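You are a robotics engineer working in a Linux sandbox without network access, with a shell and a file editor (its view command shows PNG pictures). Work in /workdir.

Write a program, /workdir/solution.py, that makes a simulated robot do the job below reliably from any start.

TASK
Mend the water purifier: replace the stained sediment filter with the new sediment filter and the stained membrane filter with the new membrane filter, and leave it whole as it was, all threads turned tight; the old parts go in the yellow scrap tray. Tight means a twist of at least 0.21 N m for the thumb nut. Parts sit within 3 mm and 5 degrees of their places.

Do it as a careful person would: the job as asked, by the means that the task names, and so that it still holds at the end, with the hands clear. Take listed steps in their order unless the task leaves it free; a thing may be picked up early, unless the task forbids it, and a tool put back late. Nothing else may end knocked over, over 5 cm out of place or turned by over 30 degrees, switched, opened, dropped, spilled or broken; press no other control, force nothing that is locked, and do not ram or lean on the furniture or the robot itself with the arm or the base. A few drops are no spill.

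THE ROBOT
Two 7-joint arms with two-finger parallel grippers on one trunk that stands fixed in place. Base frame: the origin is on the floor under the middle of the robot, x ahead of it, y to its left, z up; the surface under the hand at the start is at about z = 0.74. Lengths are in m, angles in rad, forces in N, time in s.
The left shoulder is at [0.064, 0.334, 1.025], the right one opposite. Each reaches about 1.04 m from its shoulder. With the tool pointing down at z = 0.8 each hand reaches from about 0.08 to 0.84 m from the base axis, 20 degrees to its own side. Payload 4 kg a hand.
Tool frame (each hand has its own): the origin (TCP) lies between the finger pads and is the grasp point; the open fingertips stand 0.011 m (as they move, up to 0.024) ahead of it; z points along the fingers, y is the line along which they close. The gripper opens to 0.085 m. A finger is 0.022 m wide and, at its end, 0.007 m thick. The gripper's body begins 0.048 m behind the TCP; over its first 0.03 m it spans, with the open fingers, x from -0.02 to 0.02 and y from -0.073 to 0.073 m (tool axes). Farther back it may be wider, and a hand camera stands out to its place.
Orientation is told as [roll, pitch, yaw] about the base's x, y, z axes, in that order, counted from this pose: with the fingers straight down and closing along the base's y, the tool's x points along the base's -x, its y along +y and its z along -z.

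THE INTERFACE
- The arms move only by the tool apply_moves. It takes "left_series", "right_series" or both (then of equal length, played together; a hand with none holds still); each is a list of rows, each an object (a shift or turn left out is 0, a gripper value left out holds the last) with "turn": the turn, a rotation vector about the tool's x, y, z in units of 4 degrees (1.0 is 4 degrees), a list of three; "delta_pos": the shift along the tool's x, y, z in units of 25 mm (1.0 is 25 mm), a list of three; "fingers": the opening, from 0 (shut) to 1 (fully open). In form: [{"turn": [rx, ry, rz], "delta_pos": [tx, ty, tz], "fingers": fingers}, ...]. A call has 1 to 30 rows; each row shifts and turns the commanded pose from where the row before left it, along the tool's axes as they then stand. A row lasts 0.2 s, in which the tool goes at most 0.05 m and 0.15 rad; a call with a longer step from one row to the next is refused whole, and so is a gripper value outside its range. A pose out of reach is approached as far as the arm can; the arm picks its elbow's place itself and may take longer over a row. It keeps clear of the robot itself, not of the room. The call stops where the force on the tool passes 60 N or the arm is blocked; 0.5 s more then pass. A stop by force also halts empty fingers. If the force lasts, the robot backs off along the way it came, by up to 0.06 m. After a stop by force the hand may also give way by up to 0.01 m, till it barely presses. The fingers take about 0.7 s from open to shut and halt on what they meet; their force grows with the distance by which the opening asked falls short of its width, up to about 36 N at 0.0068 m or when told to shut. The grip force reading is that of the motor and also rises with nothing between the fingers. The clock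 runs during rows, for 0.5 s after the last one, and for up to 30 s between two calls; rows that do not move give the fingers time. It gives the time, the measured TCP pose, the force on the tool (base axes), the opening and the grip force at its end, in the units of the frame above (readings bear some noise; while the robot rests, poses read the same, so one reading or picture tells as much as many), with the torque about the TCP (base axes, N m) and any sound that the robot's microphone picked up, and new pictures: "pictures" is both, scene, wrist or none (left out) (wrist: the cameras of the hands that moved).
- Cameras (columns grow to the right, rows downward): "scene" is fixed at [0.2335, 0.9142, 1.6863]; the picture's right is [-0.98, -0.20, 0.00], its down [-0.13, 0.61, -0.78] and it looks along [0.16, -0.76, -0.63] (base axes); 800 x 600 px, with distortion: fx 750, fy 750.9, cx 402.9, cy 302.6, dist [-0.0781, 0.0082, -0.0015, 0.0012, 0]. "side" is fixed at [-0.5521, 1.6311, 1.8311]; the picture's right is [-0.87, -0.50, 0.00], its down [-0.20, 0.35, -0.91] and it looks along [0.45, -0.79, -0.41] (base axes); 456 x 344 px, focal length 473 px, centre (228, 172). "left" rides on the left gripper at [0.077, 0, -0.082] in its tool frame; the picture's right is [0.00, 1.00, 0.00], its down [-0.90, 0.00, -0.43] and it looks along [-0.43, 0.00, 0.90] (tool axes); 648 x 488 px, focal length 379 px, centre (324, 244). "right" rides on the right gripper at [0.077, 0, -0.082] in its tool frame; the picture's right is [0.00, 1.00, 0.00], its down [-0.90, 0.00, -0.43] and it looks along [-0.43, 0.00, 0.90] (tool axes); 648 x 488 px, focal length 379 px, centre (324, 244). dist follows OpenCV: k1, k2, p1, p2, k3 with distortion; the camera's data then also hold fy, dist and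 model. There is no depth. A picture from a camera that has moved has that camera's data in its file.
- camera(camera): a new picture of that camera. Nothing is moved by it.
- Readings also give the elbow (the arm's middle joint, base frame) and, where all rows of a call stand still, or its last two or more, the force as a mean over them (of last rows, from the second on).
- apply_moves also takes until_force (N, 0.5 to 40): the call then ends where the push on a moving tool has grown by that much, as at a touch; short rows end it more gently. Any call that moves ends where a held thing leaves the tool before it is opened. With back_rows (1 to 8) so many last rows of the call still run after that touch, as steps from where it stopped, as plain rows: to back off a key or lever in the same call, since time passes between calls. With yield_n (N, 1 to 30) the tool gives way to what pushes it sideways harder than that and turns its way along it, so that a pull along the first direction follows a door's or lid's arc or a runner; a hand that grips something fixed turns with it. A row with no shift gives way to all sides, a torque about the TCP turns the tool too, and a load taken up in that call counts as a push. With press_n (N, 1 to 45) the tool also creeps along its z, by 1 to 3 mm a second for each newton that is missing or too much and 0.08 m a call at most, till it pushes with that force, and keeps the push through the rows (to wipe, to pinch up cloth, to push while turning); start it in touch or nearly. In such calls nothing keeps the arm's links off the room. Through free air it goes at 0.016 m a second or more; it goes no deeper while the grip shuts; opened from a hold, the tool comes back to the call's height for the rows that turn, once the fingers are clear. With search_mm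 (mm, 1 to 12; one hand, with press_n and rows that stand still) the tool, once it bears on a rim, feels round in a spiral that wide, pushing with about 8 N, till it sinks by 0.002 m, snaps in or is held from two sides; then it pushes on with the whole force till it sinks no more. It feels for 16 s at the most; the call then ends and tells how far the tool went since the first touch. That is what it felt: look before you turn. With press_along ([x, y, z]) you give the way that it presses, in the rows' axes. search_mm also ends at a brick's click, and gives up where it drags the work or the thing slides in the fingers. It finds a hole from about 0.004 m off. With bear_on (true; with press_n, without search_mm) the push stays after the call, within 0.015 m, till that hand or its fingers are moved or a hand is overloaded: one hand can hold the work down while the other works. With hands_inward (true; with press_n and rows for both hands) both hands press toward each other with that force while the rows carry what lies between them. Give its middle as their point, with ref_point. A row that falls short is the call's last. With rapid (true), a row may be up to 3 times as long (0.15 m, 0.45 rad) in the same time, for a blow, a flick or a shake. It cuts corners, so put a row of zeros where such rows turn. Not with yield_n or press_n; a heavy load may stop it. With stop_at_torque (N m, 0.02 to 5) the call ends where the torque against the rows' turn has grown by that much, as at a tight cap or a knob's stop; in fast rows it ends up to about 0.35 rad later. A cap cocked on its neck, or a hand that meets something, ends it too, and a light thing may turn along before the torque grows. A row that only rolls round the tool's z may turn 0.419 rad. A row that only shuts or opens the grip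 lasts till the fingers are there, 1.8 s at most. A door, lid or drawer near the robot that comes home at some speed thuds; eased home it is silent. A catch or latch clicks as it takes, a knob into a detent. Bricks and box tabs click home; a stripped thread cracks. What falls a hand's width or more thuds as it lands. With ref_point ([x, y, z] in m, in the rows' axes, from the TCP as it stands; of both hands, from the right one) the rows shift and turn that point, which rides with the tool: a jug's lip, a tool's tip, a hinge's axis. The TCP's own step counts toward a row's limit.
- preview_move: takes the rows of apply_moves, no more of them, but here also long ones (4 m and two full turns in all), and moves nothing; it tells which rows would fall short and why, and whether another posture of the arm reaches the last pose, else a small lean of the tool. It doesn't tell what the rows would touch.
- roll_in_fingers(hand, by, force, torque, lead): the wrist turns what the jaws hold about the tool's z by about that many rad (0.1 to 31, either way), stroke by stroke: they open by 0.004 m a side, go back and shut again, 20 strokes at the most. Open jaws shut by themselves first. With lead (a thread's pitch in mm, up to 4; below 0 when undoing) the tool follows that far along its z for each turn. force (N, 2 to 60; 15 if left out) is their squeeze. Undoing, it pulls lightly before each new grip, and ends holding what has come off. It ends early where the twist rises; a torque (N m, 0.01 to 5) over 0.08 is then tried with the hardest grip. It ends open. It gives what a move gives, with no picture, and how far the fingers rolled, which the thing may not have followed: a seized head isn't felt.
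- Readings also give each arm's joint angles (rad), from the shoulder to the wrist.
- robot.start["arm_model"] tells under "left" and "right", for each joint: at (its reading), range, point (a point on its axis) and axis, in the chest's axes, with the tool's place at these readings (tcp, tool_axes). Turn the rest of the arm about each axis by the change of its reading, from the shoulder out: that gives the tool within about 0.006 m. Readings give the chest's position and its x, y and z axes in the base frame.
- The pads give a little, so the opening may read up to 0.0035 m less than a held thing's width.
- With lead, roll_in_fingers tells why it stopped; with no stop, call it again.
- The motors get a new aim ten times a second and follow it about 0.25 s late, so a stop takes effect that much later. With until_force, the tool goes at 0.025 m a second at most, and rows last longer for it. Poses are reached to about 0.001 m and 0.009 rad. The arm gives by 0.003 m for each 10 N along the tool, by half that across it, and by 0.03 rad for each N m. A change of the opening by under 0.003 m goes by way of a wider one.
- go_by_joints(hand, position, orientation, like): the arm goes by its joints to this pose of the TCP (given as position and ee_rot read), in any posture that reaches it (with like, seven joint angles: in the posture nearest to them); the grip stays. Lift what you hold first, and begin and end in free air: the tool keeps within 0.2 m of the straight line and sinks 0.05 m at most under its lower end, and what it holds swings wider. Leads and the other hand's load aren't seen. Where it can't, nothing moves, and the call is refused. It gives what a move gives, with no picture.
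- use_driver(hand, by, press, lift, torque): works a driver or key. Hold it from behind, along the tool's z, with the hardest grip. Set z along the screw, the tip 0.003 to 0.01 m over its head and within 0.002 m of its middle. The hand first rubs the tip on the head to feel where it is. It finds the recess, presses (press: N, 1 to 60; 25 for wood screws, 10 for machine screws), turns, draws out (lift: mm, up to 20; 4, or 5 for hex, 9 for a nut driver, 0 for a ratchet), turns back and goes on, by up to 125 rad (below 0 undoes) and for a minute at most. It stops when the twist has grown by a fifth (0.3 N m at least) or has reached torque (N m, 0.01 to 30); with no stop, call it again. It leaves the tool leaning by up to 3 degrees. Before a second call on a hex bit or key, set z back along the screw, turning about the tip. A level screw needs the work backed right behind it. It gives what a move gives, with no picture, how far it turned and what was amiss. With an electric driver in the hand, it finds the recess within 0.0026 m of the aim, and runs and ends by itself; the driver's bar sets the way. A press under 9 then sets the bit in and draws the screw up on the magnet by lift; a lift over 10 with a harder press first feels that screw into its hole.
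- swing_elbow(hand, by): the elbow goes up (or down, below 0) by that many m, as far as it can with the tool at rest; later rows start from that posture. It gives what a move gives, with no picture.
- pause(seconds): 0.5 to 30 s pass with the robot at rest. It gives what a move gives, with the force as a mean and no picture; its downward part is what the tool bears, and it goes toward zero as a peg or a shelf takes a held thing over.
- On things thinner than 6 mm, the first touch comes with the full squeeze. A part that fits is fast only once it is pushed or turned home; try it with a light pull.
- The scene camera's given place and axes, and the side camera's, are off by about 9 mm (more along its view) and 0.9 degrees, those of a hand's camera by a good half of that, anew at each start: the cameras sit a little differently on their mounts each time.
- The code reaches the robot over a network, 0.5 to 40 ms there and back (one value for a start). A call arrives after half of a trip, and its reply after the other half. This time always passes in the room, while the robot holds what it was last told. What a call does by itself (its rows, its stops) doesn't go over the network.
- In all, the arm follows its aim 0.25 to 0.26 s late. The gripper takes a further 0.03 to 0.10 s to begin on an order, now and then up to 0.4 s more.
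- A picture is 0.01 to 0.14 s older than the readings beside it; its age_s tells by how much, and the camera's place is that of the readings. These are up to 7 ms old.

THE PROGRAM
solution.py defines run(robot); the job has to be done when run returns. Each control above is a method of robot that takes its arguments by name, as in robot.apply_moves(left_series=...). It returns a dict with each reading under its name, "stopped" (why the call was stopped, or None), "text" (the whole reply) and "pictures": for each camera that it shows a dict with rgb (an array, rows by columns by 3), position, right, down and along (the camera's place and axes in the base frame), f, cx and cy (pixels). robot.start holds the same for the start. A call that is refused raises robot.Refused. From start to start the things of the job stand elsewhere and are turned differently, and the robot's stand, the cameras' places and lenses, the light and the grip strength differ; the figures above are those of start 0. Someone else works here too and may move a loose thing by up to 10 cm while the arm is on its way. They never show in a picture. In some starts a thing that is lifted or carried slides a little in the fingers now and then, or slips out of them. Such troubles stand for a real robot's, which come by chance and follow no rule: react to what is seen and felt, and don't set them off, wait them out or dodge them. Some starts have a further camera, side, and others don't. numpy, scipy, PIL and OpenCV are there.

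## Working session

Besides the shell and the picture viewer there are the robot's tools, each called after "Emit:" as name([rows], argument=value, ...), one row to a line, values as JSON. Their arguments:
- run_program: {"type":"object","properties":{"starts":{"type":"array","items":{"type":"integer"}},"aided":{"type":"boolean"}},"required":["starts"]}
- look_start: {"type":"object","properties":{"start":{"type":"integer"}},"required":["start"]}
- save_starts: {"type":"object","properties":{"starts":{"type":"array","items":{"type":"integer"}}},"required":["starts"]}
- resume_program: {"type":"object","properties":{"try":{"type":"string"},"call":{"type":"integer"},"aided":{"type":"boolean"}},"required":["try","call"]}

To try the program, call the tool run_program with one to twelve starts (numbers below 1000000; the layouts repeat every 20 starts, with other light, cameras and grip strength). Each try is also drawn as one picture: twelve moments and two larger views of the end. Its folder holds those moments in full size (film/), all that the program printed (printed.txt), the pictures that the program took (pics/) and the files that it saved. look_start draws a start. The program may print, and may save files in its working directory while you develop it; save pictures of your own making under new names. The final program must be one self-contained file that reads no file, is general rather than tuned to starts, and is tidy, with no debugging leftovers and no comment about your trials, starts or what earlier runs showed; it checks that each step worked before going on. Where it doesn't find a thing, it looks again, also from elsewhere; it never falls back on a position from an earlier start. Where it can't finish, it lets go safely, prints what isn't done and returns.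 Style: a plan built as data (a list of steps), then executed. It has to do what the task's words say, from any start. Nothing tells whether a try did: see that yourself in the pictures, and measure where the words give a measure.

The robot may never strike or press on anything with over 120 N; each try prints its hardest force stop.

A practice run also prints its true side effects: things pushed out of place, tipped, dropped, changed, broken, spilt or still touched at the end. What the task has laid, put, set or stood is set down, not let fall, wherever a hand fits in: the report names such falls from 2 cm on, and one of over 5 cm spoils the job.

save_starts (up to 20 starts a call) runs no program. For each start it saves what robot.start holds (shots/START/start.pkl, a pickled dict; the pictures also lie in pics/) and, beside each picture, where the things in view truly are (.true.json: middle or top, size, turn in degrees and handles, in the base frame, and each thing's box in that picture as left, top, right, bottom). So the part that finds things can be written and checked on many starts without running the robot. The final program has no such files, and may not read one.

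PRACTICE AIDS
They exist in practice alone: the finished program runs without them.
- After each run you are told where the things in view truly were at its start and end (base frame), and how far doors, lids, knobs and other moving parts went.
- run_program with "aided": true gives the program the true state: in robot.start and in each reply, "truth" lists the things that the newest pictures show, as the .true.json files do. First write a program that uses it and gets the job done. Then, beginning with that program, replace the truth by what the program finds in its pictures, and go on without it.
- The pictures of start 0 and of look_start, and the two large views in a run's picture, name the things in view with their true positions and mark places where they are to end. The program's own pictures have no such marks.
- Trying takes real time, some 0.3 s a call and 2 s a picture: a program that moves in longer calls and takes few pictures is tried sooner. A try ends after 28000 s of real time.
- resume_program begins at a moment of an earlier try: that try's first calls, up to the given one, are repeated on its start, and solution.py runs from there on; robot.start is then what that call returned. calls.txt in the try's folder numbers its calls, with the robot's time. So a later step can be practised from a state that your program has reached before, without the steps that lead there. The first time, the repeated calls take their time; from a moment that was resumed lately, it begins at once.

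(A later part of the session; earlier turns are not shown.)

```bash
cd /workdir && ls && wc -l src/*.py && cat dev/build.sh && diff -r src src_v036 | head -300
```

```text
dev
pics
runs
shots
solution.py
src
src_v014
src_v022
src_v026
src_v031
src_v032
src_v035
src_v036
start0
   95 src/a_head.py
  270 src/b_models.py
  166 src/c_vision.py
  124 src/d_find.py
  248 src/e_arm.py
  223 src/f_bench.py
  474 src/g_job.py
 1600 total
#!/bin/bash
# build.sh [final] | build.sh dev [RESUME state file] [STOP index]
cd /workdir; cat src/*.py > solution.py
if [ "$1" != final ]; then cat dev/wrap.py >> solution.py; echo "RESUME, STOP = '$2', ${3:-0}" >> solution.py; fi
python3 -c "import ast;ast.parse(open('solution.py').read())" && wc -l solution.py
diff -r src/b_models.py src_v036/b_models.py
99,100c99
<         return replace(self, tool=shifted(tool, (0, 0, 0.008 * np.hypot(roll, pitch))),
<                        opening=self.width + 0.007 + 0.007 * abs(roll))
---
>         return replace(self, tool=shifted(tool, (0, 0, 0.008 * np.hypot(roll, pitch))), opening=self.width + 0.01)
262,267c261,266
<     """Points that cover the hand, the space between its fingers, its camera and the wrist, in the tool frame."""
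<     pad, sheet = opening / 2, lattice((-1, 0, 1), np.linspace(-1, 1, 7))
<     tiers = [(FINGERTIP, sheet * (0.011, pad + 0.011)), (-0.004, sheet * (0.012, pad + 0.014)),
<              (-0.02, sheet * (0.016, pad + 0.035)), (-0.045, sheet * (0.02, pad / 3 + 0.06)),
<              (-0.055, np.r_[ring(0.055, 12), lattice((0.08, 0.11), (-0.03, 0, 0.03))])]
<     tiers += [(z, ring(0.056 if z > -0.25 else 0.065, 16)) for z in np.arange(-0.08, -0.36, -0.03)]
---
>     """Points that cover the hand and the wrist, in the tool frame."""
>     pad = opening / 2
>     tiers = [(FINGERTIP, lattice((-0.011, 0, 0.011), (-pad - 0.012, -pad, pad, pad + 0.012))),
>              (-0.015, lattice((-0.02, 0.02), np.linspace(-0.073, 0.073, 9))),
>              (-0.048, np.r_[ring(0.06, 12), lattice((0.08, 0.11), (-0.03, 0, 0.03))])]
>     tiers += [(z, ring(0.055 if z > -0.25 else 0.065)) for z in np.arange(-0.08, -0.36, -0.03)]
diff -r src/f_bench.py src_v036/f_bench.py
105c105
<         best, last, outcome = 0.0, thing.local, (thing.kind, thing.local, thing.lost)
---
>         best, outcome = 0.0, (thing.kind, thing.local, thing.lost)
109,110c109
<             needed = 0.6 * least if favour > 0 and apart(thing.local, last) < 0.003 else least
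<             if support > max(needed, best - favour) and (favour > 0 or self.stands_out(thing, views)):
---
>             if support > max(least, best - favour) and (favour > 0 or self.stands_out(thing, views)):
119c118
<     def review(self, view, target):
---
>     def review(self, view, target, least):
125c124
<                 thing.lost = not self.locate(thing, [view], 0.13)
---
>                 thing.lost = not self.locate(thing, [view], 0.13, least)
140,142c139,141
<         tool_yaws, ways = yaws + heading(hold.tool), np.array([turned(hold.tool[:2, 2], yaw) for yaw in yaws])
<         score = -0.002 * np.array([arm.strain(places, yaw) + arm.lean_strain(places, way)
<                                    for yaw, way in zip(tool_yaws, ways)])
---
>         tool_yaws = yaws + heading(hold.tool)
>         score = -0.002 * np.array([arm.strain(places, tool_yaw) + arm.lean_strain(places, turned(hold.tool[:2, 2], yaw))
>                                    for yaw, tool_yaw in zip(yaws, tool_yaws)])
144,146c143,144
<             alike, same_lean = np.cos(tool_yaws - heading(snag)), np.hypot(*(ways - snag[:2, 2]).T) < 0.1
<             score -= np.outer(0.03 + 0.02 * same_lean + 0.02 * alike ** 2 + 0.01 * alike,
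<                               np.hypot(*(places - snag[:2, 3]).T) < 0.05)
---
>             alike = np.cos(tool_yaws - heading(snag))
>             score -= np.outer(0.05 + 0.02 * alike ** 2 + 0.01 * alike, np.hypot(*(places - snag[:2, 3]).T) < 0.05)
148c146
<         tier_of = np.sqrt(hand[:, 2] - hand[:, 2].min()) // 0.03
---
>         tier_of = (hand[:, 2] - hand[:, 2].min()) // 0.02
160c158
<         score += known + 4 * (known - 0.006).clip(max=0) - 0.04 * (known < 0)
---
>         score += known + 2 * (known - 0.004).clip(max=0) + 4 * (known + 0.004).clip(max=0)
164c162,165
<         """How the hand best comes to a hold on a thing: as it is or, in a tight place, leaning; and how far turned."""
---
>         """How the hand best gets at a thing: by what hold, how far turned, and what hold it then has.
> 
>         In a tight place it leans. A thing that is gripped with a roll squares itself to the pads.
>         """
168,170c169
<         if not self.in_tray(thing):
<             heights = np.maximum(heights, TRAY.top * (height_map([self.tray]) > 0))
<         options = [(0.0, hold)]
---
>         options = [(0.0, hold, hold)]
172,174c171,175
<             options.append((0.02, hold.leaning(0, 0)))
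<             options += [(0.03 + 0.03 * abs(lean), hold.leaning(lean, 0)) for lean in LEANS if thing.kind.period]
<             options += [(0.04 + 0.03 * abs(lean), hold.leaning(0, lean)) for lean in LEANS]
---
>             options.append((0.02, hold.leaning(0, 0), hold))
>             for lean in LEANS:
>                 pitched, cost = hold.leaning(0, lean), 0.03 + 0.03 * abs(lean)
>                 options += [(cost, hold.leaning(lean, 0), hold)] if thing.kind.period else []
>                 options.append((cost + 0.01, pitched, pitched))
176c177
<         for cost, option in options:
---
>         for cost, coming, holding in options:
179c180
<             score = self.ease(arm, option, heights, thing.pose[2, 3], thing.pose[None, :2, 3],
---
>             score = self.ease(arm, coming, heights, thing.pose[2, 3], thing.pose[None, :2, 3],
184c185
<                 best, choice = score.max(), (option, turns[score.argmax()])
---
>                 best, choice = score.max(), (coming, turns[score.argmax()], holding)
diff -r src/g_job.py src_v036/g_job.py
97c97
<         for moved in self.bench.review(view, target):
---
>         for moved in self.bench.review(view, target, 0.7 * SURE if earlier else SURE):
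122,124c122,124
<     def lower(self, arm, goal, within=0.0):
<         """Go down to a pose, or to within some height over it, feeling for anything in the way."""
<         if arm.move(goal, step=0.005, until_force=5) and (arm.pose - goal)[2, 3] > within:
---
>     def lower(self, arm, goal):
>         """Go down to a pose, feeling for anything in the way."""
>         if arm.move(goal, step=0.005, until_force=5):
129c129
<         coming, turn = self.bench.way_in(arm, thing, hold, goal)
---
>         coming, turn, holding = self.bench.way_in(arm, thing, hold, goal)
133c133
<             return arm.under_ceiling(pose, pose[2, 3] + rise) if coming is hold else pose @ frame((0, 0, -rise))
---
>             return arm.under_ceiling(pose, pose[2, 3] + rise)
142c142
<             arm.move(at_height(tool(close), arm.aim[2, 3]))
---
>             arm.move(at_height(tool(), arm.aim[2, 3]))
146c146
<         self.lower(arm, tool(), within=0.013 * (coming is not hold and tool()[2, 2] < -0.95))
---
>         self.lower(arm, tool())
148,149c148
<         if abs(arm.pose[2, 0]) < 0.1 and arm.opening < hold.width + 0.0015:
<             arm.hold = hold                 # the thing has squared itself to the pads
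---
>         arm.hold = holding
153c152
<         if not -0.004 < arm.opening - arm.hold.width < 0.004 + 0.005 * abs(arm.pose[2, 1]):
---
>         if abs(arm.opening - arm.hold.width) > 0.004:
202,203d200
<         elif arm.aim[2, 2] > -0.99:
<             arm.move(arm.aim @ frame((0, 0, -0.03)))
247,249c244
<         known, view = bench.base.pose, self.sight(arm, bench.base)
<         if thing.kind is PLATE and apart(bench.base.pose, known) + STUD * abs(heading(bench.base.pose) - yaw) < 0.005:
<             bench.base.put(known)       # the plate hides so much that the earlier looks tell more
---
>         view = self.sight(arm, bench.base)
```

```bash
cd /workdir && cat dev/x12.py && cat dev/wrap.py && cat dev/l.sh
```

```text
_done = set()
def push(self, thing, target, gap):
    key = (thing.name, target)
    if key in _done: return
    B = self.bench; arm = self.arms[0]; fp = footprint(thing.kind); hw = fp[:, 1].max()
    H = height_map(B.besides(thing)); free = np.minimum(distance_to(~B.table.bare) + .015, distance_to(H > 0))
    if target == 'wall': ends = [level(x, B.table.wall + hw + gap, TABLE) for x in np.arange(.36, .72, .02)]
    elif target is B.base: ends = [B.base.pose @ level(0, 0, 0, a) @ level(x, .0544 + hw + gap, 0) for a in (0, np.pi) for x in np.linspace(-.1, .1, 9)]
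    else: ends = [B.tray.pose @ level(0, 0, 0, k * QUARTER) @ level(x, (.1, .075)[k % 2] + hw + gap, 0) for k in range(4) for x in (-.02, 0, .02)]
    def merit(e):
        P = np.array([(e @ level(0, d, 0))[:2, 3] for d in (.04, .06, .08)])
        return min(.03, lookup(free, P, turned(fp, heading(e))).min(), arm.headroom(thing, P).min(), arm.leeway(P).min()) + .05 * lookup(distance_to(H > .06), P[2:] + (P[2] - P[0]), np.zeros((1, 2)))[0] - .001 * arm.strain(P[0], heading(e) - QUARTER)
    end = max(ends, key=merit); log('PUSH', thing.name, 'merit %.3f' % merit(end), end[:2, 3] * 1000)
    if merit(end) < .004: _done.add(key); print('on purpose: no place'); return
    if arm.held is not thing: self.pick_up(arm, thing, thing.kind.hold)
    st = end @ level(0, .05, 0); hold = replace(arm.hold, tool=np.linalg.inv(thing.local)); ts = np.array(thing.kind.hold.turns)
    st = st @ level(0, 0, 0, ts[B.ease(arm, hold, H, TABLE, st[None, :2, 3], heading(st) + ts)[:, 0].argmax()])
    self.set_down(thing, st); _done.add(key)
    def tool(d): return end @ frame((0, hw + .011 + d - .003 * (thing.kind is PIPE), .005), (-.6 * ('filter' in thing.name), 0, 0)) @ tool_down(0, 0, .022 + .008 * ('filter' in thing.name), -QUARTER)
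    arm.come_over(tool(.06), 1.0); arm.grip(0.05 * (thing.kind in (PIPE, PLATE))); self.lower(arm, tool(.06)); arm.move(tool(0), step=.002, until_force=6); arm.move(arm.aim @ frame((.01, 0, 0))); arm.rise(1.0)
    print('on purpose: pushed', thing.name)
WHICH = {(0.518, -0.078): 'A', (0.52, -0.16): 'B', (0.479, -0.105): 'A', (0.444, -0.081): 'B', (0.42, -0.062): 'D', (0.491,-0.079): 'D', (0.413, -0.071): 'E', (0.506, -0.091): 'C', (0.513, -0.142): 'C', (0.463, -0.13): 'E', (0.57, -0.176): 'F', (0.528, -0.059): 'F'}
P, Q, N = 'first pipe', 'second pipe', 'second nut'
PLANS = dict(A=[(push, P, 'purifier', .009), (Job.put_in, P), (push, Q, 'wall', .01), (Job.put_in, Q)],
    B=[(push, P, 'scrap tray', .012), (Job.put_in, P), (push, Q, 'purifier', .016), (Job.put_in, Q)],
    C=PLAN[1:7] + [(push, 'clamp plate', 'purifier', .003), (Job.put_in, 'clamp plate')],
    D=[(Job.lay_aside, Q), (Job.unscrew, N), (push, N, 'purifier', .002), (push, N, 'wall', .005), (push, N, 'scrap tray', .002), (Job.screw_on, N)],
    E=[(push, 'new sediment filter', 'purifier', .003), (Job.scrap, 'new sediment filter'), (push, 'new membrane filter', 'wall', .003), (Job.scrap, 'new membrane filter')],
    F=[(push, Q, 'wall', 0.0), (Job.put_in, Q), (push, P, 'purifier', .003), (Job.put_in, P)])
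_runx = run
def run(robot):
    global PLAN
    c = [x for x in robot.start['truth'] if x['name'] == 'purifier base'][0]['centre'][:2]
    PLAN = [(Job.survey,)] + PLANS[WHICH[min(WHICH, key=lambda k: np.hypot(*np.subtract(k, c)))]] + [(Job.withdraw,)]
    _runx(robot)
MAXN = 450
def print(*a):
    log('PRINT', *a); _b.print('%.0f' % _S['t'], *a); _S['bad'] = _S.get('bad', 0) + ('purpose' not in a[0])
    if _S['bad'] > 8: raise _Quit()
_way = Bench.way_in
def _wayw(self, arm, thing, hold, goal):
    c, turn, h = out = _way(self, arm, thing, hold, goal)
    if c is not hold: log('WAY', thing.name, 'lean', Rotation.from_matrix((np.linalg.inv(hold.tool) @ c.tool)[:3, :3]).as_rotvec() * 100, 'turn %.2f' % turn)
    return out
Bench.way_in = _wayw


# ================= practice wrapper (not part of the final program)
import builtins as _b, pickle as _pk, os as _os, time as _time, traceback as _tb
np.set_printoptions(suppress=True, linewidth=250, precision=1)
_S = dict(t=0.0, n=0, truth=None, cpu=0.0)
def log(*a):
    with open('log.txt', 'a') as f: _b.print('%4d %6.1f' % (_S['n'], _S['t']), *a, file=f)
def print(*a):
    log('PRINT', *a); _b.print('%.0f' % _S['t'], *a)
    if 'nowhere' in a[0] and QUIT: raise _Quit()
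class _Quit(Exception): pass
QUIT = True; MAXN = 1400
class _Robot:
    def __init__(s, robot): s._r = robot; s.start = robot.start; s.Refused = robot.Refused
    def __getattr__(s, name):
        if name.startswith('_'): raise AttributeError(name)
        def f(**k):
            _S['n'] += 1
            if _S['n'] > MAXN: raise _Quit()
            try: r = getattr(s._r, name)(**k)
            except s.Refused as e:
                log('REFUSED', name, k, e); raise
            _S['t'] = r.get('t', _S['t'])
            if name == 'camera': _S['truth'] = r.get('truth'); return r
            if name == 'pause': return r
            a = k.get('hand') or ('left' if 'left_series' in k else 'right')
            rows = k.get(a + '_series', [])
            what = 'joints' if not rows else 'grip' if 'fingers' in rows[0] else 'rows%d' % len(rows)
            ex = [l[:110] for l in r['text'].split('\n') if not l.startswith(('left_', 'right_', 'chest', 't:', 'hardest', 'stops so far', 'truth')) and 'joints allow' not in l]
            ex = ['FORCE' if 'changed by as much' in l else 'TORQUE' if 'torque grew' in l else l for l in ex]
            log('  ', a[0], what, *[f'{x}={k[x]}' for x in k if x in ('until_force', 'stop_at_torque', 'press_n')], np.array(r[a + '_position']) * 1000, 'rot', r[a + '_ee_rot'], 'F', r[a + '_wrist_force'], 'M', r[a + '_moment'], 'w', r[a + '_gripper_width'], 'elb', np.round(np.array(r[a + '_elbow']) * 100).astype(int), *ex)
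            return r
        return f
def _true(thing):
    if not _S['truth']: return ''
    name = {'purifier': 'purifier base', 'scrap tray': 'scrap'}.get(thing.name, thing.name.replace('new ', ''))
    name = 'thumb nut' if 'nut' in name else 'link pipe' if 'pipe' in name else name
    c = thing.middle
    xs = [x for x in _S['truth'] if x['name'] == name]
    if not xs: return 'true -'
    x = min(xs, key=lambda x: np.linalg.norm(np.array(x.get('centre', x.get('top'))) - c))
    dy = np.degrees(wrap(heading(thing.pose) - np.radians(x['yaw']), np.pi)) if thing.kind.period else 0
    return f"err {(c - x.get('centre', x.get('top'))) * 1000} {dy:.1f} tilt {x.get('tilt')}"
_fit = fit
def fit(thing, views, scene, *a, **k):
    p = thing.pose; s = _fit(thing, views, scene, *a, **k)
    log('  fit', thing.name + "'" * thing.kinds.index(thing.kind), 'sup %.2f' % s, 'moved', (thing.pose - p)[:3, 3] * 1000, 'at', thing.pose[:3, 3] * 1000, '%.1f' % np.degrees(heading(thing.pose)), _true(thing))
    return s
_look = Arm.look
def _dump(job):
    return {t.name: (t.holder.name if t.holder else None, t.local, t.lost, t.kinds.index(t.kind)) for t in job.bench.things.values()}
def _lookw(self):
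    v = _look(self); job = _S['job']
    with open('views.pkl', 'ab') as f:
        _pk.dump(dict(n=_S['n'], arm=self.name, tool=self.pose, opening=self.opening, mount=self.mount, things=_dump(job), truth=_S['truth']), f)
    log('LOOK', self.name, ('held %s %s' % (self.held.name, _true(self.held))) if self.held else '')
    return v
Arm.look = _lookw
_attempt = Job.attempt
def _attemptw(self, step, arguments):
    _S['index'] += 1
    with open('state%02d.pkl' % _S['index'], 'wb') as f:
        _pk.dump(dict(index=_S['index'], n=_S['n'], t=_S['t'], start={k: _S['start'][k] for k in ('arm_model', 'chest position')}, things=_dump(self), table=self.bench.table and {k: v for k, v in vars(self.bench.table).items()},
                      arms=[dict(mount=a.mount, calibrated=a.calibrated, aim=a.aim, held=a.held and a.held.name) for a in self.arms]), f)
    log('STEP', _S['index'], step.__name__, *arguments, 'cpu %.0f' % _time.process_time())
    return _attempt(self, step, arguments)
Job.attempt = _attemptw
_init = Job.__init__
def _initw(self, robot):
    _init(self, robot); _S['job'] = self; st = _S.get('state')
    if st:
        holders = {**self.bench.things, **{a.name: a for a in self.arms}}
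        for name, (h, local, lost, *k) in st['things'].items():
            t = self.bench.things[name]; t.holder, t.local, t.lost, t.kind = holders.get(h), local, lost, t.kinds[k[0] if k else 0]
        self.bench.table = Table.__new__(Table); vars(self.bench.table).update(st['table']); tb = self.bench.table
        if 'top' not in vars(tb): tb.top = (XS[:, None] > XS[np.flatnonzero(tb.bare.any(1))[0] - 3]) & (YS > tb.wall)
        for a, d in zip(self.arms, st['arms']):
            vars(a).update(d); a.held = self.bench.things.get(d['held']); a.hold = a.held and a.held.kind.hold
Job.__init__ = _initw
_run = run
def run(robot):
    global PLAN
    robot = _Robot(robot); _S['index'] = -1; plan = PLAN
    if robot.start['t'] > 1:
        st = _S['state'] = _pk.load(open(RESUME, 'rb')); robot.start = {**robot.start, **st['start']}
        _S.update(index=st['index'] - 1, n=st['n'], t=st['t']); PLAN = PLAN[st['index']:]
    if STOP: PLAN = PLAN[:STOP - _S['index'] - 1]
    _S['start'] = robot.start
    try: _run(robot)
    except _Quit: pass
    except Exception:
        log(_tb.format_exc()); raise
    finally: PLAN = plan
    log('END cpu %.0f' % _time.process_time())
#!/bin/bash
# l.sh rundir : tidy log
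sed 's/head pan, tilt: \[[^]]*\]//; s/ elb \[[^]]*\]//; s/  */ /g; s/; the commanded pose is now the measured one//' /workdir/runs/$1/log.txt
```

```bash
cd /workdir && cat src/g_job.py
```

```text
# ---------------------------------------------------------------- the job

SURVEY = [(0.34, -0.26, 1.22, -0.6), (0.58, -0.28, 1.12, -0.6), (0.56, -0.05, 1.12, 0.0),
          (0.32, -0.03, 1.22, 0.0), (0.32, 0.12, 1.15, 0.0)]
SEARCH = SURVEY + [(0.48, 0.1, 1.1, -0.8), (0.48, 0.1, 1.1, -2.8), (0.45, -0.25, 1.15, -2.0), (0.45, -0.25, 1.15, -3.8)]
PITCH = 0.00125 / (2 * np.pi)   # a nut's rise for each radian
THREAD = 0.0078                 # a loose nut rests this far above its seat
WIGGLES = (0.0008, 0.0016, 0.0024, 0.0032, 0.0016, 0.004, 0.0016)


class Job:
    """The steps of the job. Each checks its own result, and can be begun again after a Trouble."""

    def __init__(self, robot):
        self.arms = [Arm(robot, 'right'), Arm(robot, 'left')]
        self.bench = Bench()

    # ---- looking

    def use(self, arm):
        """Get the other arm out of the way, and this one's camera calibrated."""
        for other in self.arms:
            if other is not arm:
                other.travel(other.rest)
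        if not arm.calibrated and not self.bench.base.lost:
            self.calibrate(arm, [], FIXED)

    def views_around(self, arm, place, z, back=0.0):
        """Views of a place from three sides, with the tool so far back from it."""
        views = []
        for turn in (0.9, 2.5, 4.1):
            yaw = arm.easy_yaw(place, turn)
            x, y = place - turned(np.array([back, 0]), yaw)
            arm.travel(arm.drawn_in(tool_down(x, max(y, arm.wall + 0.16), max(z, arm.carrying_height()), yaw)))
            views.append(arm.look())
        return views

    def calibrate(self, arm, views, play):
        """Fit the camera's place on the hand to views of the purifier from all around."""
        base = self.bench.base
        views += self.views_around(arm, transform(base.pose, np.array([-0.1 * (arm.name == 'left'), 0, 0]))[:2], 1.07)
        guess = base.local
        for tilt in [(0, 0), *ring(0.04, 4)]:
            arm.mount = frame(turn=(*tilt, 0))
            if fit(base, views, self.bench.scene, play, calibrate=True, reaches=(28, 20, 12, 12, 6, 6, 3, 2)) > SURE:
                arm.calibrated = True
                return
            arm.mount, base.local = frame(), guess
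        base.lose()
        raise Trouble('the purifier does not look as it should')

    def survey(self):
        """Find the things, and where the table is free."""
        arm, bench = self.arms[0], self.bench
        self.use(arm)
        views = []
        for viewpoint in SURVEY:
            arm.travel(tool_down(*viewpoint))
            views.append(arm.look())
        parts = [thing for thing in bench.things.values() if thing.holder is bench.base]
        bench.base.put(candidates(BASE, parts, views, [], TABLE, around(frame(), np.inf))[0])
        bench.base.lost = False
        self.calibrate(arm, views, ON_TABLE)
        for thing in bench.things.values():
            if thing.lost:
                bench.locate(thing, views)
        bench.table = Table(views, bench.scene)
        arm.wall = bench.table.wall

    def find(self, thing):
        """Find a lost thing, however it lies: around where it was, or else where a look from afar suggests."""
        arm, seen_before = self.arms[0], thing.pose[2, 3] > 0
        if seen_before and self.look_around(thing):
            return
        for viewpoint in SEARCH:
            self.use(arm)
            arm.travel(tool_down(*viewpoint))
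            if self.bench.locate(thing, [arm.look()], fallen=thing.kind.hold) and self.look_around(thing):
                return
        raise Trouble(f'the {thing.name} is nowhere to be seen')

    def look_around(self, thing):
        """Look from three sides at where a thing may be; again if it is off their middle. Gives whether it is there."""
        for _ in range(2):
            thing.lose()
            last = thing.pose
            arm = max(self.arms, key=lambda arm: min(arm.ceiling(last[:2, 3]), 1.0))
            self.use(arm)
            views = self.views_around(arm, last[:2, 3], 1.04, back=0.07)
            if not self.bench.locate(thing, views, 0.2, fallen=thing.kind.hold) or apart(thing.pose, last) < 0.07:
                break
        return not thing.lost

    def sight(self, arm, thing=None, earlier=None):
        """Look whether all is where it was, and fix a thing's place, also by an earlier view. Gives the view."""
        view, target = arm.look(), thing and (thing.holder or thing)
        for moved in self.bench.review(view, target):
            raise Trouble(f'the {moved.name} is not where it was')
        if earlier:
            latest = target.local
            fit(target, [earlier, view], self.bench.scene, reaches=(7, 3, 2))
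            if apart(target.local, latest) > 0.004:
                target.local = latest
        return view

    # ---- handling

    def arm_for(self, thing, *poses, headroom=0.0):
        """The arm that can lift a thing at all of these poses; the right one where both can with ease."""
        def margin(arm):
            return min(0.03, *(arm.headroom(thing, pose[:2, 3]) for pose in poses))
        arm = max(self.arms, key=margin)
        return arm if margin(arm) >= headroom else None

    def arm_at(self, thing, pose, loose=False):
        """The arm for a thing at a pose. A loose one need not go straight up all the way: it can be drawn in."""
        arm = self.arm_for(thing, pose, headroom=-0.12 * loose)
        if arm is None:
            raise Trouble(f'no arm can lift the {thing.name} at {pose[:2, 3].round(2)}')
        return arm

    def lower(self, arm, goal, within=0.0):
        """Go down to a pose, or to within some height over it, feeling for anything in the way."""
        if arm.move(goal, step=0.005, until_force=5) and (arm.pose - goal)[2, 3] > within:
            raise arm.snag(f'the {arm.name} hand met something on its way down')

    def grasp(self, arm, thing, hold, goal=None):
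        """Shut the fingers on a thing, after a look from high up and another from close by."""
        coming, turn = self.bench.way_in(arm, thing, hold, goal)

        def tool(rise=0.0):
            pose = thing.pose @ level(0, 0, 0, turn) @ coming.tool
            return arm.under_ceiling(pose, pose[2, 3] + rise) if coming is hold else pose @ frame((0, 0, -rise))

        self.use(arm)
        arm.come_over(tool(), CLEAR + thing.hang)
        arm.hold = coming
        arm.grip(coming.opening)
        view = self.sight(arm, thing)
        close = 0.045 if thing.kind is thing.kinds[0] else 0.1
        if coming is not hold:
            arm.move(at_height(tool(close), arm.aim[2, 3]))
        self.lower(arm, plumb(tool(close)) if coming is hold else tool(close))
        self.sight(arm, thing, view)
        arm.lean(tool(close))
        self.lower(arm, tool(), within=0.013 * (coming is not hold and tool()[2, 2] < -0.95))
        self.shut(arm, thing)
        if abs(arm.pose[2, 0]) < 0.1 and arm.opening < hold.width + 0.0015:
            arm.hold = hold                 # the thing has squared itself to the pads

    def shut(self, arm, thing):
        arm.grip(0)
        if not -0.004 < arm.opening - arm.hold.width < 0.004 + 0.005 * abs(arm.pose[2, 1]):
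            arm.grip(arm.hold.opening)
            thing.lose()
            raise arm.snag(f'the fingers did not get hold of the {thing.name}')

    def lift(self, arm, thing):
        """Take up the thing that is between the shut fingers."""
        seen, before = np.linalg.inv(arm.pose) @ thing.pose, (thing.holder, thing.local)
        flipped = thing.kind.period > 0 and (seen @ arm.hold.tool)[1, 1] < 0
        thing.holder, thing.local = arm, np.linalg.inv(level(0, 0, 0, np.pi * flipped) @ arm.hold.tool)
        thing.local[[0, 2], 3] = seen[[0, 2], 3]
        arm.held = thing
        if arm.feel(min(0.03, arm.ceiling(arm.aim[:2, 3]) - arm.aim[2, 3]), force=12, step=0.005):
            arm.held, (thing.holder, thing.local) = None, before
            arm.grip(arm.hold.opening)
            raise Trouble(f'the {thing.name} is stuck')
        arm.rise(arm.carrying_height())

    def pick_up(self, arm, thing, hold, goal=None):
        self.grasp(arm, thing, hold, goal)
        self.lift(arm, thing)
        if hold.topple is not None:
            thing.turn_up(hold.topple)

    def fetch(self, thing, goal=None):
        """Get a thing, upright, into a hand that can bring it to the goal; if need be by way of the table."""
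        for _ in range(8):
            arm = thing.holder
            if arm not in self.arms:
                arm = goal is not None and self.arm_for(thing, thing.pose, goal)
                self.pick_up(arm or self.arm_at(thing, thing.pose, thing.holder is None), thing, thing.kind.hold, goal)
            elif arm.hold is not thing.kinds[0].hold:
                self.set_down(thing, self.bench.free_spot(thing, [arm]))
                if arm.hold.topple is not None:
                    self.find(thing)
                elif thing.kind.slant:
                    self.pick_up(arm, thing, thing.kind.slant)
            elif goal is not None and arm.headroom(thing, goal[:2, 3]) < 0:
                self.set_down(thing, self.bench.free_spot(thing, [arm, self.arm_at(thing, goal)]))
            else:
                return arm
        raise Trouble(f'the {thing.name} does not stand up')

    def let_go(self, arm, thing):
        """Open the fingers and leave. A slanted hand backs out; a thing that topples sinks along its lower finger."""
        arm.held, hold = None, arm.hold
        arm.grip(hold.width + 0.005 if hold.topple else hold.opening)
        if hold.topple is not None:
            arm.move(shifted(arm.aim, (*-0.045 * arm.aim[:2, 2], 0)), step=0.002)
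        elif arm.aim[2, 2] > -0.99:
            arm.move(arm.aim @ frame((0, 0, -0.03)))
        arm.rise(CLEAR + thing.hang)

    def set_down(self, thing, spot, holder=None):
        """Set the held thing down at a spot on the table or in the tray, and see that it rests there."""
        arm, bench = thing.holder, self.bench
        tool = spot @ np.linalg.inv(thing.local)
        arm.come_over(tool, arm.carrying_height())
        self.sight(arm, holder)
        arm.lean(at_height(tool, arm.aim[2, 3]))
        self.lower(arm, shifted(tool, (0, 0, 0.04)))
        if not arm.feel(-0.09, force=3, step=0.003):
            raise Trouble(f'the {thing.name} found nothing to stand on')
        early = (thing.pose - spot)[2, 3]
        thing.put(level(*thing.pose[:2, 3], spot[2, 3], heading(thing.pose)), arm)
        if early > 0.016:
            raise arm.snag(f'the {thing.name} met something on its way down')
        thing.put(thing.pose, holder)
        self.let_go(arm, thing)
        if fit(thing, [arm.look()], bench.scene) < SURE:
            thing.lose()
            raise Trouble(f'the {thing.name} is not where it was set down')

    def start_over(self, thing, why):
        """Set the held thing down, to be looked at and gripped anew."""
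        self.set_down(thing, self.bench.free_spot(thing, [thing.holder]))
        thing.lose()
        raise Trouble(f'the {thing.name} {why}')

    def insert(self, thing, rest=0.0):
        """Bring a thing to its seat and lower it till it bears, so far above that; nudge it off any rim."""
        bench = self.bench
        arm = self.fetch(thing, bench.seat(thing))
        place, yaw, turn = bench.seat(thing)[:2, 3], heading(bench.base.pose), 0.0
        if thing.kind is NUT:
            turn = arm.easy_yaw(place) - yaw
        elif not thing.kind.period:
            turn = min((0, np.pi), key=lambda flip: arm.strain(place, yaw + flip))

        def goal(rise):
            return bench.seat(thing) @ level(0, 0, rest + rise, turn) @ np.linalg.inv(thing.local)

        aside = goal(0)[:3, 1] * np.sign(goal(0)[:2, 1] @ (arm.chain.shoulder[:2] - place))
        arm.come_over(shifted(goal(0), 0.06 * aside), arm.carrying_height())
        known, view = bench.base.pose, self.sight(arm, bench.base)
        if thing.kind is PLATE and apart(bench.base.pose, known) + STUD * abs(heading(bench.base.pose) - yaw) < 0.005:
            bench.base.put(known)       # the plate hides so much that the earlier looks tell more
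        arm.come_over(goal(0), arm.carrying_height())
        self.lower(arm, arm.under_ceiling(goal(0), goal(0.05)[2, 3]))
        if thing.kind is not PLATE:
            self.sight(arm, bench.base, view)
            arm.move(at_height(goal(0), arm.aim[2, 3]))
        nearly_in = 0
        for radius in WIGGLES:
            if not arm.feel(goal(-0.008)[2, 3] - arm.aim[2, 3], force=2, step=0.0012):
                break
            short = (arm.pose - goal(0))[2, 3]
            nearly_in += short < arm.hold.slack and thing.kind is not NUT
            if short < 0.0025 or nearly_in > 2 or thing.kind is NUT and self.on_stud(arm):
                return arm
            arm.wiggle(0.0008 * nearly_in or radius)
        self.start_over(thing, 'does not go into its place')

    def check_seated(self, arm, thing):
        """Touch the top of a part with the shut fingers, to tell that it sits in its place."""
        touch = tool_down(*thing.pose[:2, 3], thing.pose[2, 3] + thing.kind.top + FINGERTIP, heading(arm.aim))
        arm.grip(0)
        for z in (arm.aim[2, 3], touch[2, 3] + 0.02):
            arm.move(arm.under_ceiling(touch, z))
        touched = arm.feel(touch[2, 3] - 0.004 - arm.aim[2, 3], force=3, step=0.0015)
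        proud = (arm.pose - touch)[2, 3]
        arm.rise(CLEAR + thing.hang)
        if not touched:
            thing.lose()
        elif proud > 0.002:
            thing.local = shifted(thing.local, (0, 0, proud))
        else:
            return
        raise Trouble(f'the {thing.name} does not sit in its place')

    # ---- turning nuts

    def hold_nut(self, nut):
        arm = self.arm_at(nut, nut.pose)
        self.grasp(arm, nut, NUT.hold)
        return arm

    def regrip(self, arm, nut, way, least=0.8):
        """Take a new hold on a nut if little room is left for a stroke one way. Gives how long that can be."""
        if arm.spin_room(way) < least:
            arm.grip(NUT.hold.opening)
            arm.spin(-way * arm.spin_room(-way), (nut.pose @ NUT.hold.tool - arm.aim)[2, 3])
            if arm.spin_room(way) < least:
                self.grasp(arm, nut, NUT.hold)      # comes anew, with the elbow away from the wall
            else:
                self.shut(arm, nut)
        return arm.spin_room(way)

    def stroke(self, arm, nut, angle, **options):
        """Turn a nut along its thread. Gives whether the guard on the torque ended that."""
        yaw = heading(arm.aim) + angle / 2
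        stopped = arm.spin(angle, PITCH * angle, **options)
        nut.local = shifted(nut.local, (0, 0, PITCH * (angle / 2 + wrap(heading(arm.aim) - yaw))))
        return stopped

    def run_down(self, arm, nut, gap):
        """Turn a nut down till it is so far above its seat. Gives whether it got stiff before that."""
        while (angle := (self.bench.gap(nut) - gap) / PITCH) > 0.3:
            if self.stroke(arm, nut, -min(self.regrip(arm, nut, -1), angle),
                           step=0.4 if self.bench.gap(nut) > 0.0015 else 0.2, stop_at_torque=0.12):
                return True
        return False

    def wrench(self, arm, nut, torque):
        """Turn a nut in small steps. Gives whether the twist reached the torque, or all that the fingers can give."""
        twists, least = [0.0] * 3, 1.0
        for _ in range(int(self.regrip(arm, nut, -1, least=1.6) / 0.08)):
            self.stroke(arm, nut, -0.08, step=0.05)
            twists.append(arm.moment[2])
            means, least = np.convolve(twists, np.ones(3) / 3, 'valid'), min(least, arm.opening)
            slipping = means.max() > 0.7 * torque and twists[-1] < means.max() / 2 and arm.opening > least + 0.001
            if means[-1] >= torque or slipping:
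                return True
        return False

    def on_stud(self, arm):
        """Whether the held nut is hemmed in from both sides."""
        start, blocked = arm.aim, []
        for side in (1, -1):
            blocked.append(arm.move(start @ frame((0, 0.003 * side, 0)), step=0.001, until_force=4))
            arm.move(start)
        return all(blocked)

    def on_thread(self, arm, nut):
        """Whether a light pull shows the held nut to be on its thread. If not, it stays lifted."""
        start = arm.aim
        held = arm.feel(0.005, force=3.5, step=0.001)
        if held:
            arm.move(start)
        else:
            nut.local = shifted(nut.local, (0, 0, 0.005))
        return held

    # ---- the steps

    def unscrew(self, nut):
        if nut.holder is not self.bench.base:
            return
        arm, limit = self.hold_nut(nut), self.bench.gap(nut) + 1.5 * THREAD
        while self.bench.gap(nut) < limit:
            self.stroke(arm, nut, self.regrip(arm, nut, 1))
            if self.bench.gap(nut) > 0.7 * THREAD and not self.on_thread(arm, nut):
                return self.lift(arm, nut)
        raise Trouble(f'the {nut.name} does not come off')

    def lay_aside(self, thing):
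        if thing.holder is None and thing.kind is thing.kinds[0] and thing.pose[2, 3] < TABLE + 0.002:
            return
        arm, plate = self.fetch(thing), self.bench.things['clamp plate']
        taken = []
        if plate.holder is self.bench.base:
            taken = [Thing('room for the plate', [PLATE], None, self.bench.free_spot(plate, self.arms[:1]))]
        self.set_down(thing, self.bench.free_spot(thing, [arm], taken))

    def scrap(self, thing):
        tray = self.bench.tray
        if not self.bench.in_tray(thing) or thing.holder in self.arms:
            arm = self.fetch(thing, tray.pose)
            self.set_down(thing, self.bench.scrap_spot(thing, arm), tray)

    def put_in(self, thing):
        bench = self.bench
        if thing.holder is bench.base:
            self.lay_aside(thing)
        arm = self.insert(thing)
        arm.feel(-0.012, force=8, step=0.0015)
        thing.put(bench.seat(thing), bench.base)
        self.let_go(arm, thing)
        self.check_seated(arm, thing)

    def screw_on(self, nut):
        """Start a nut on its stud, and run it down till it is nearly home."""
        bench = self.bench
        if nut.holder is bench.base:
            arm = self.hold_nut(nut)
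        else:
            arm = self.insert(nut, THREAD)
            arm.feel(-0.006, force=2, step=0.001)
            arm.held = None
            nut.put(shifted(bench.seat(nut), (0, 0, THREAD)), bench.base)
        for gap in (THREAD - 0.003, 0.001):
            self.run_down(arm, nut, gap)
            if not self.on_thread(arm, nut):
                self.lift(arm, nut)
                self.start_over(nut, 'did not take the thread')
        self.let_go(arm, nut)

    def tighten(self, nut, torque=None):
        """Turn a nut down till it bears on the plate, and then on to a torque."""
        arm, tight = self.hold_nut(nut), False
        while not tight and self.run_down(arm, nut, -0.004):
            tight = torque is None or self.wrench(arm, nut, torque)
        nut.local = self.bench.seats[nut.name]
        self.let_go(arm, nut)
        if not tight:
            raise Trouble(f'the {nut.name} does not get tight')

    def withdraw(self):
        """Set down whatever is held, and get the hands clear."""
        for arm in self.arms:
            if arm.held:
                self.set_down(arm.held, self.bench.free_spot(arm.held, [arm]))
            arm.travel(arm.rest)

    # ---- running them

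    def back_off(self):
        """Bring both hands up into free air."""
        for arm in self.arms:
            if not arm.held and arm.hold and arm.opening < arm.hold.opening - 0.004:
                arm.grip(arm.hold.opening)
            arm.rise(arm.carrying_height())

    def attempt(self, step, arguments):
        """Do a step, starting it again after a Trouble. Gives whether it got done."""
        arguments = [self.bench.things.get(argument, argument) for argument in arguments]
        for _ in range(10):
            try:
                self.back_off()
                for thing in self.bench.things.values():
                    if thing.lost and step not in (Job.survey, Job.withdraw):
                        self.find(thing)
                step(self, *arguments)
                return True
            except Trouble as trouble:
                print(f'{step.__name__}: {trouble}')
        return False


PLAN = [
    (Job.survey,),
    (Job.lay_aside, 'first pipe'),
    (Job.lay_aside, 'second pipe'),
    (Job.unscrew, 'first nut'),
    (Job.lay_aside, 'first nut'),
    (Job.unscrew, 'second nut'),
    (Job.lay_aside, 'second nut'),
    (Job.lay_aside, 'clamp plate'),
    (Job.scrap, 'stained sediment filter'),
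    (Job.put_in, 'new sediment filter'),
    (Job.scrap, 'stained membrane filter'),
    (Job.put_in, 'new membrane filter'),
    (Job.put_in, 'clamp plate'),
    (Job.screw_on, 'second nut'),
    (Job.screw_on, 'first nut'),
    (Job.tighten, 'first nut'),
    (Job.tighten, 'second nut', 0.45),
    (Job.tighten, 'first nut', 0.45),
    (Job.put_in, 'second pipe'),
    (Job.put_in, 'first pipe'),
    (Job.withdraw,),
]


def run(robot):
    job = Job(robot)
    for index, (step, *arguments) in enumerate(PLAN):
        if not job.attempt(step, arguments):
            job.attempt(Job.withdraw, [])
            print('Not done:', '; '.join(' '.join(map(str, [step.__name__, *rest])) for step, *rest in PLAN[index:]))
            return
    print('The purifier is mended.')
```

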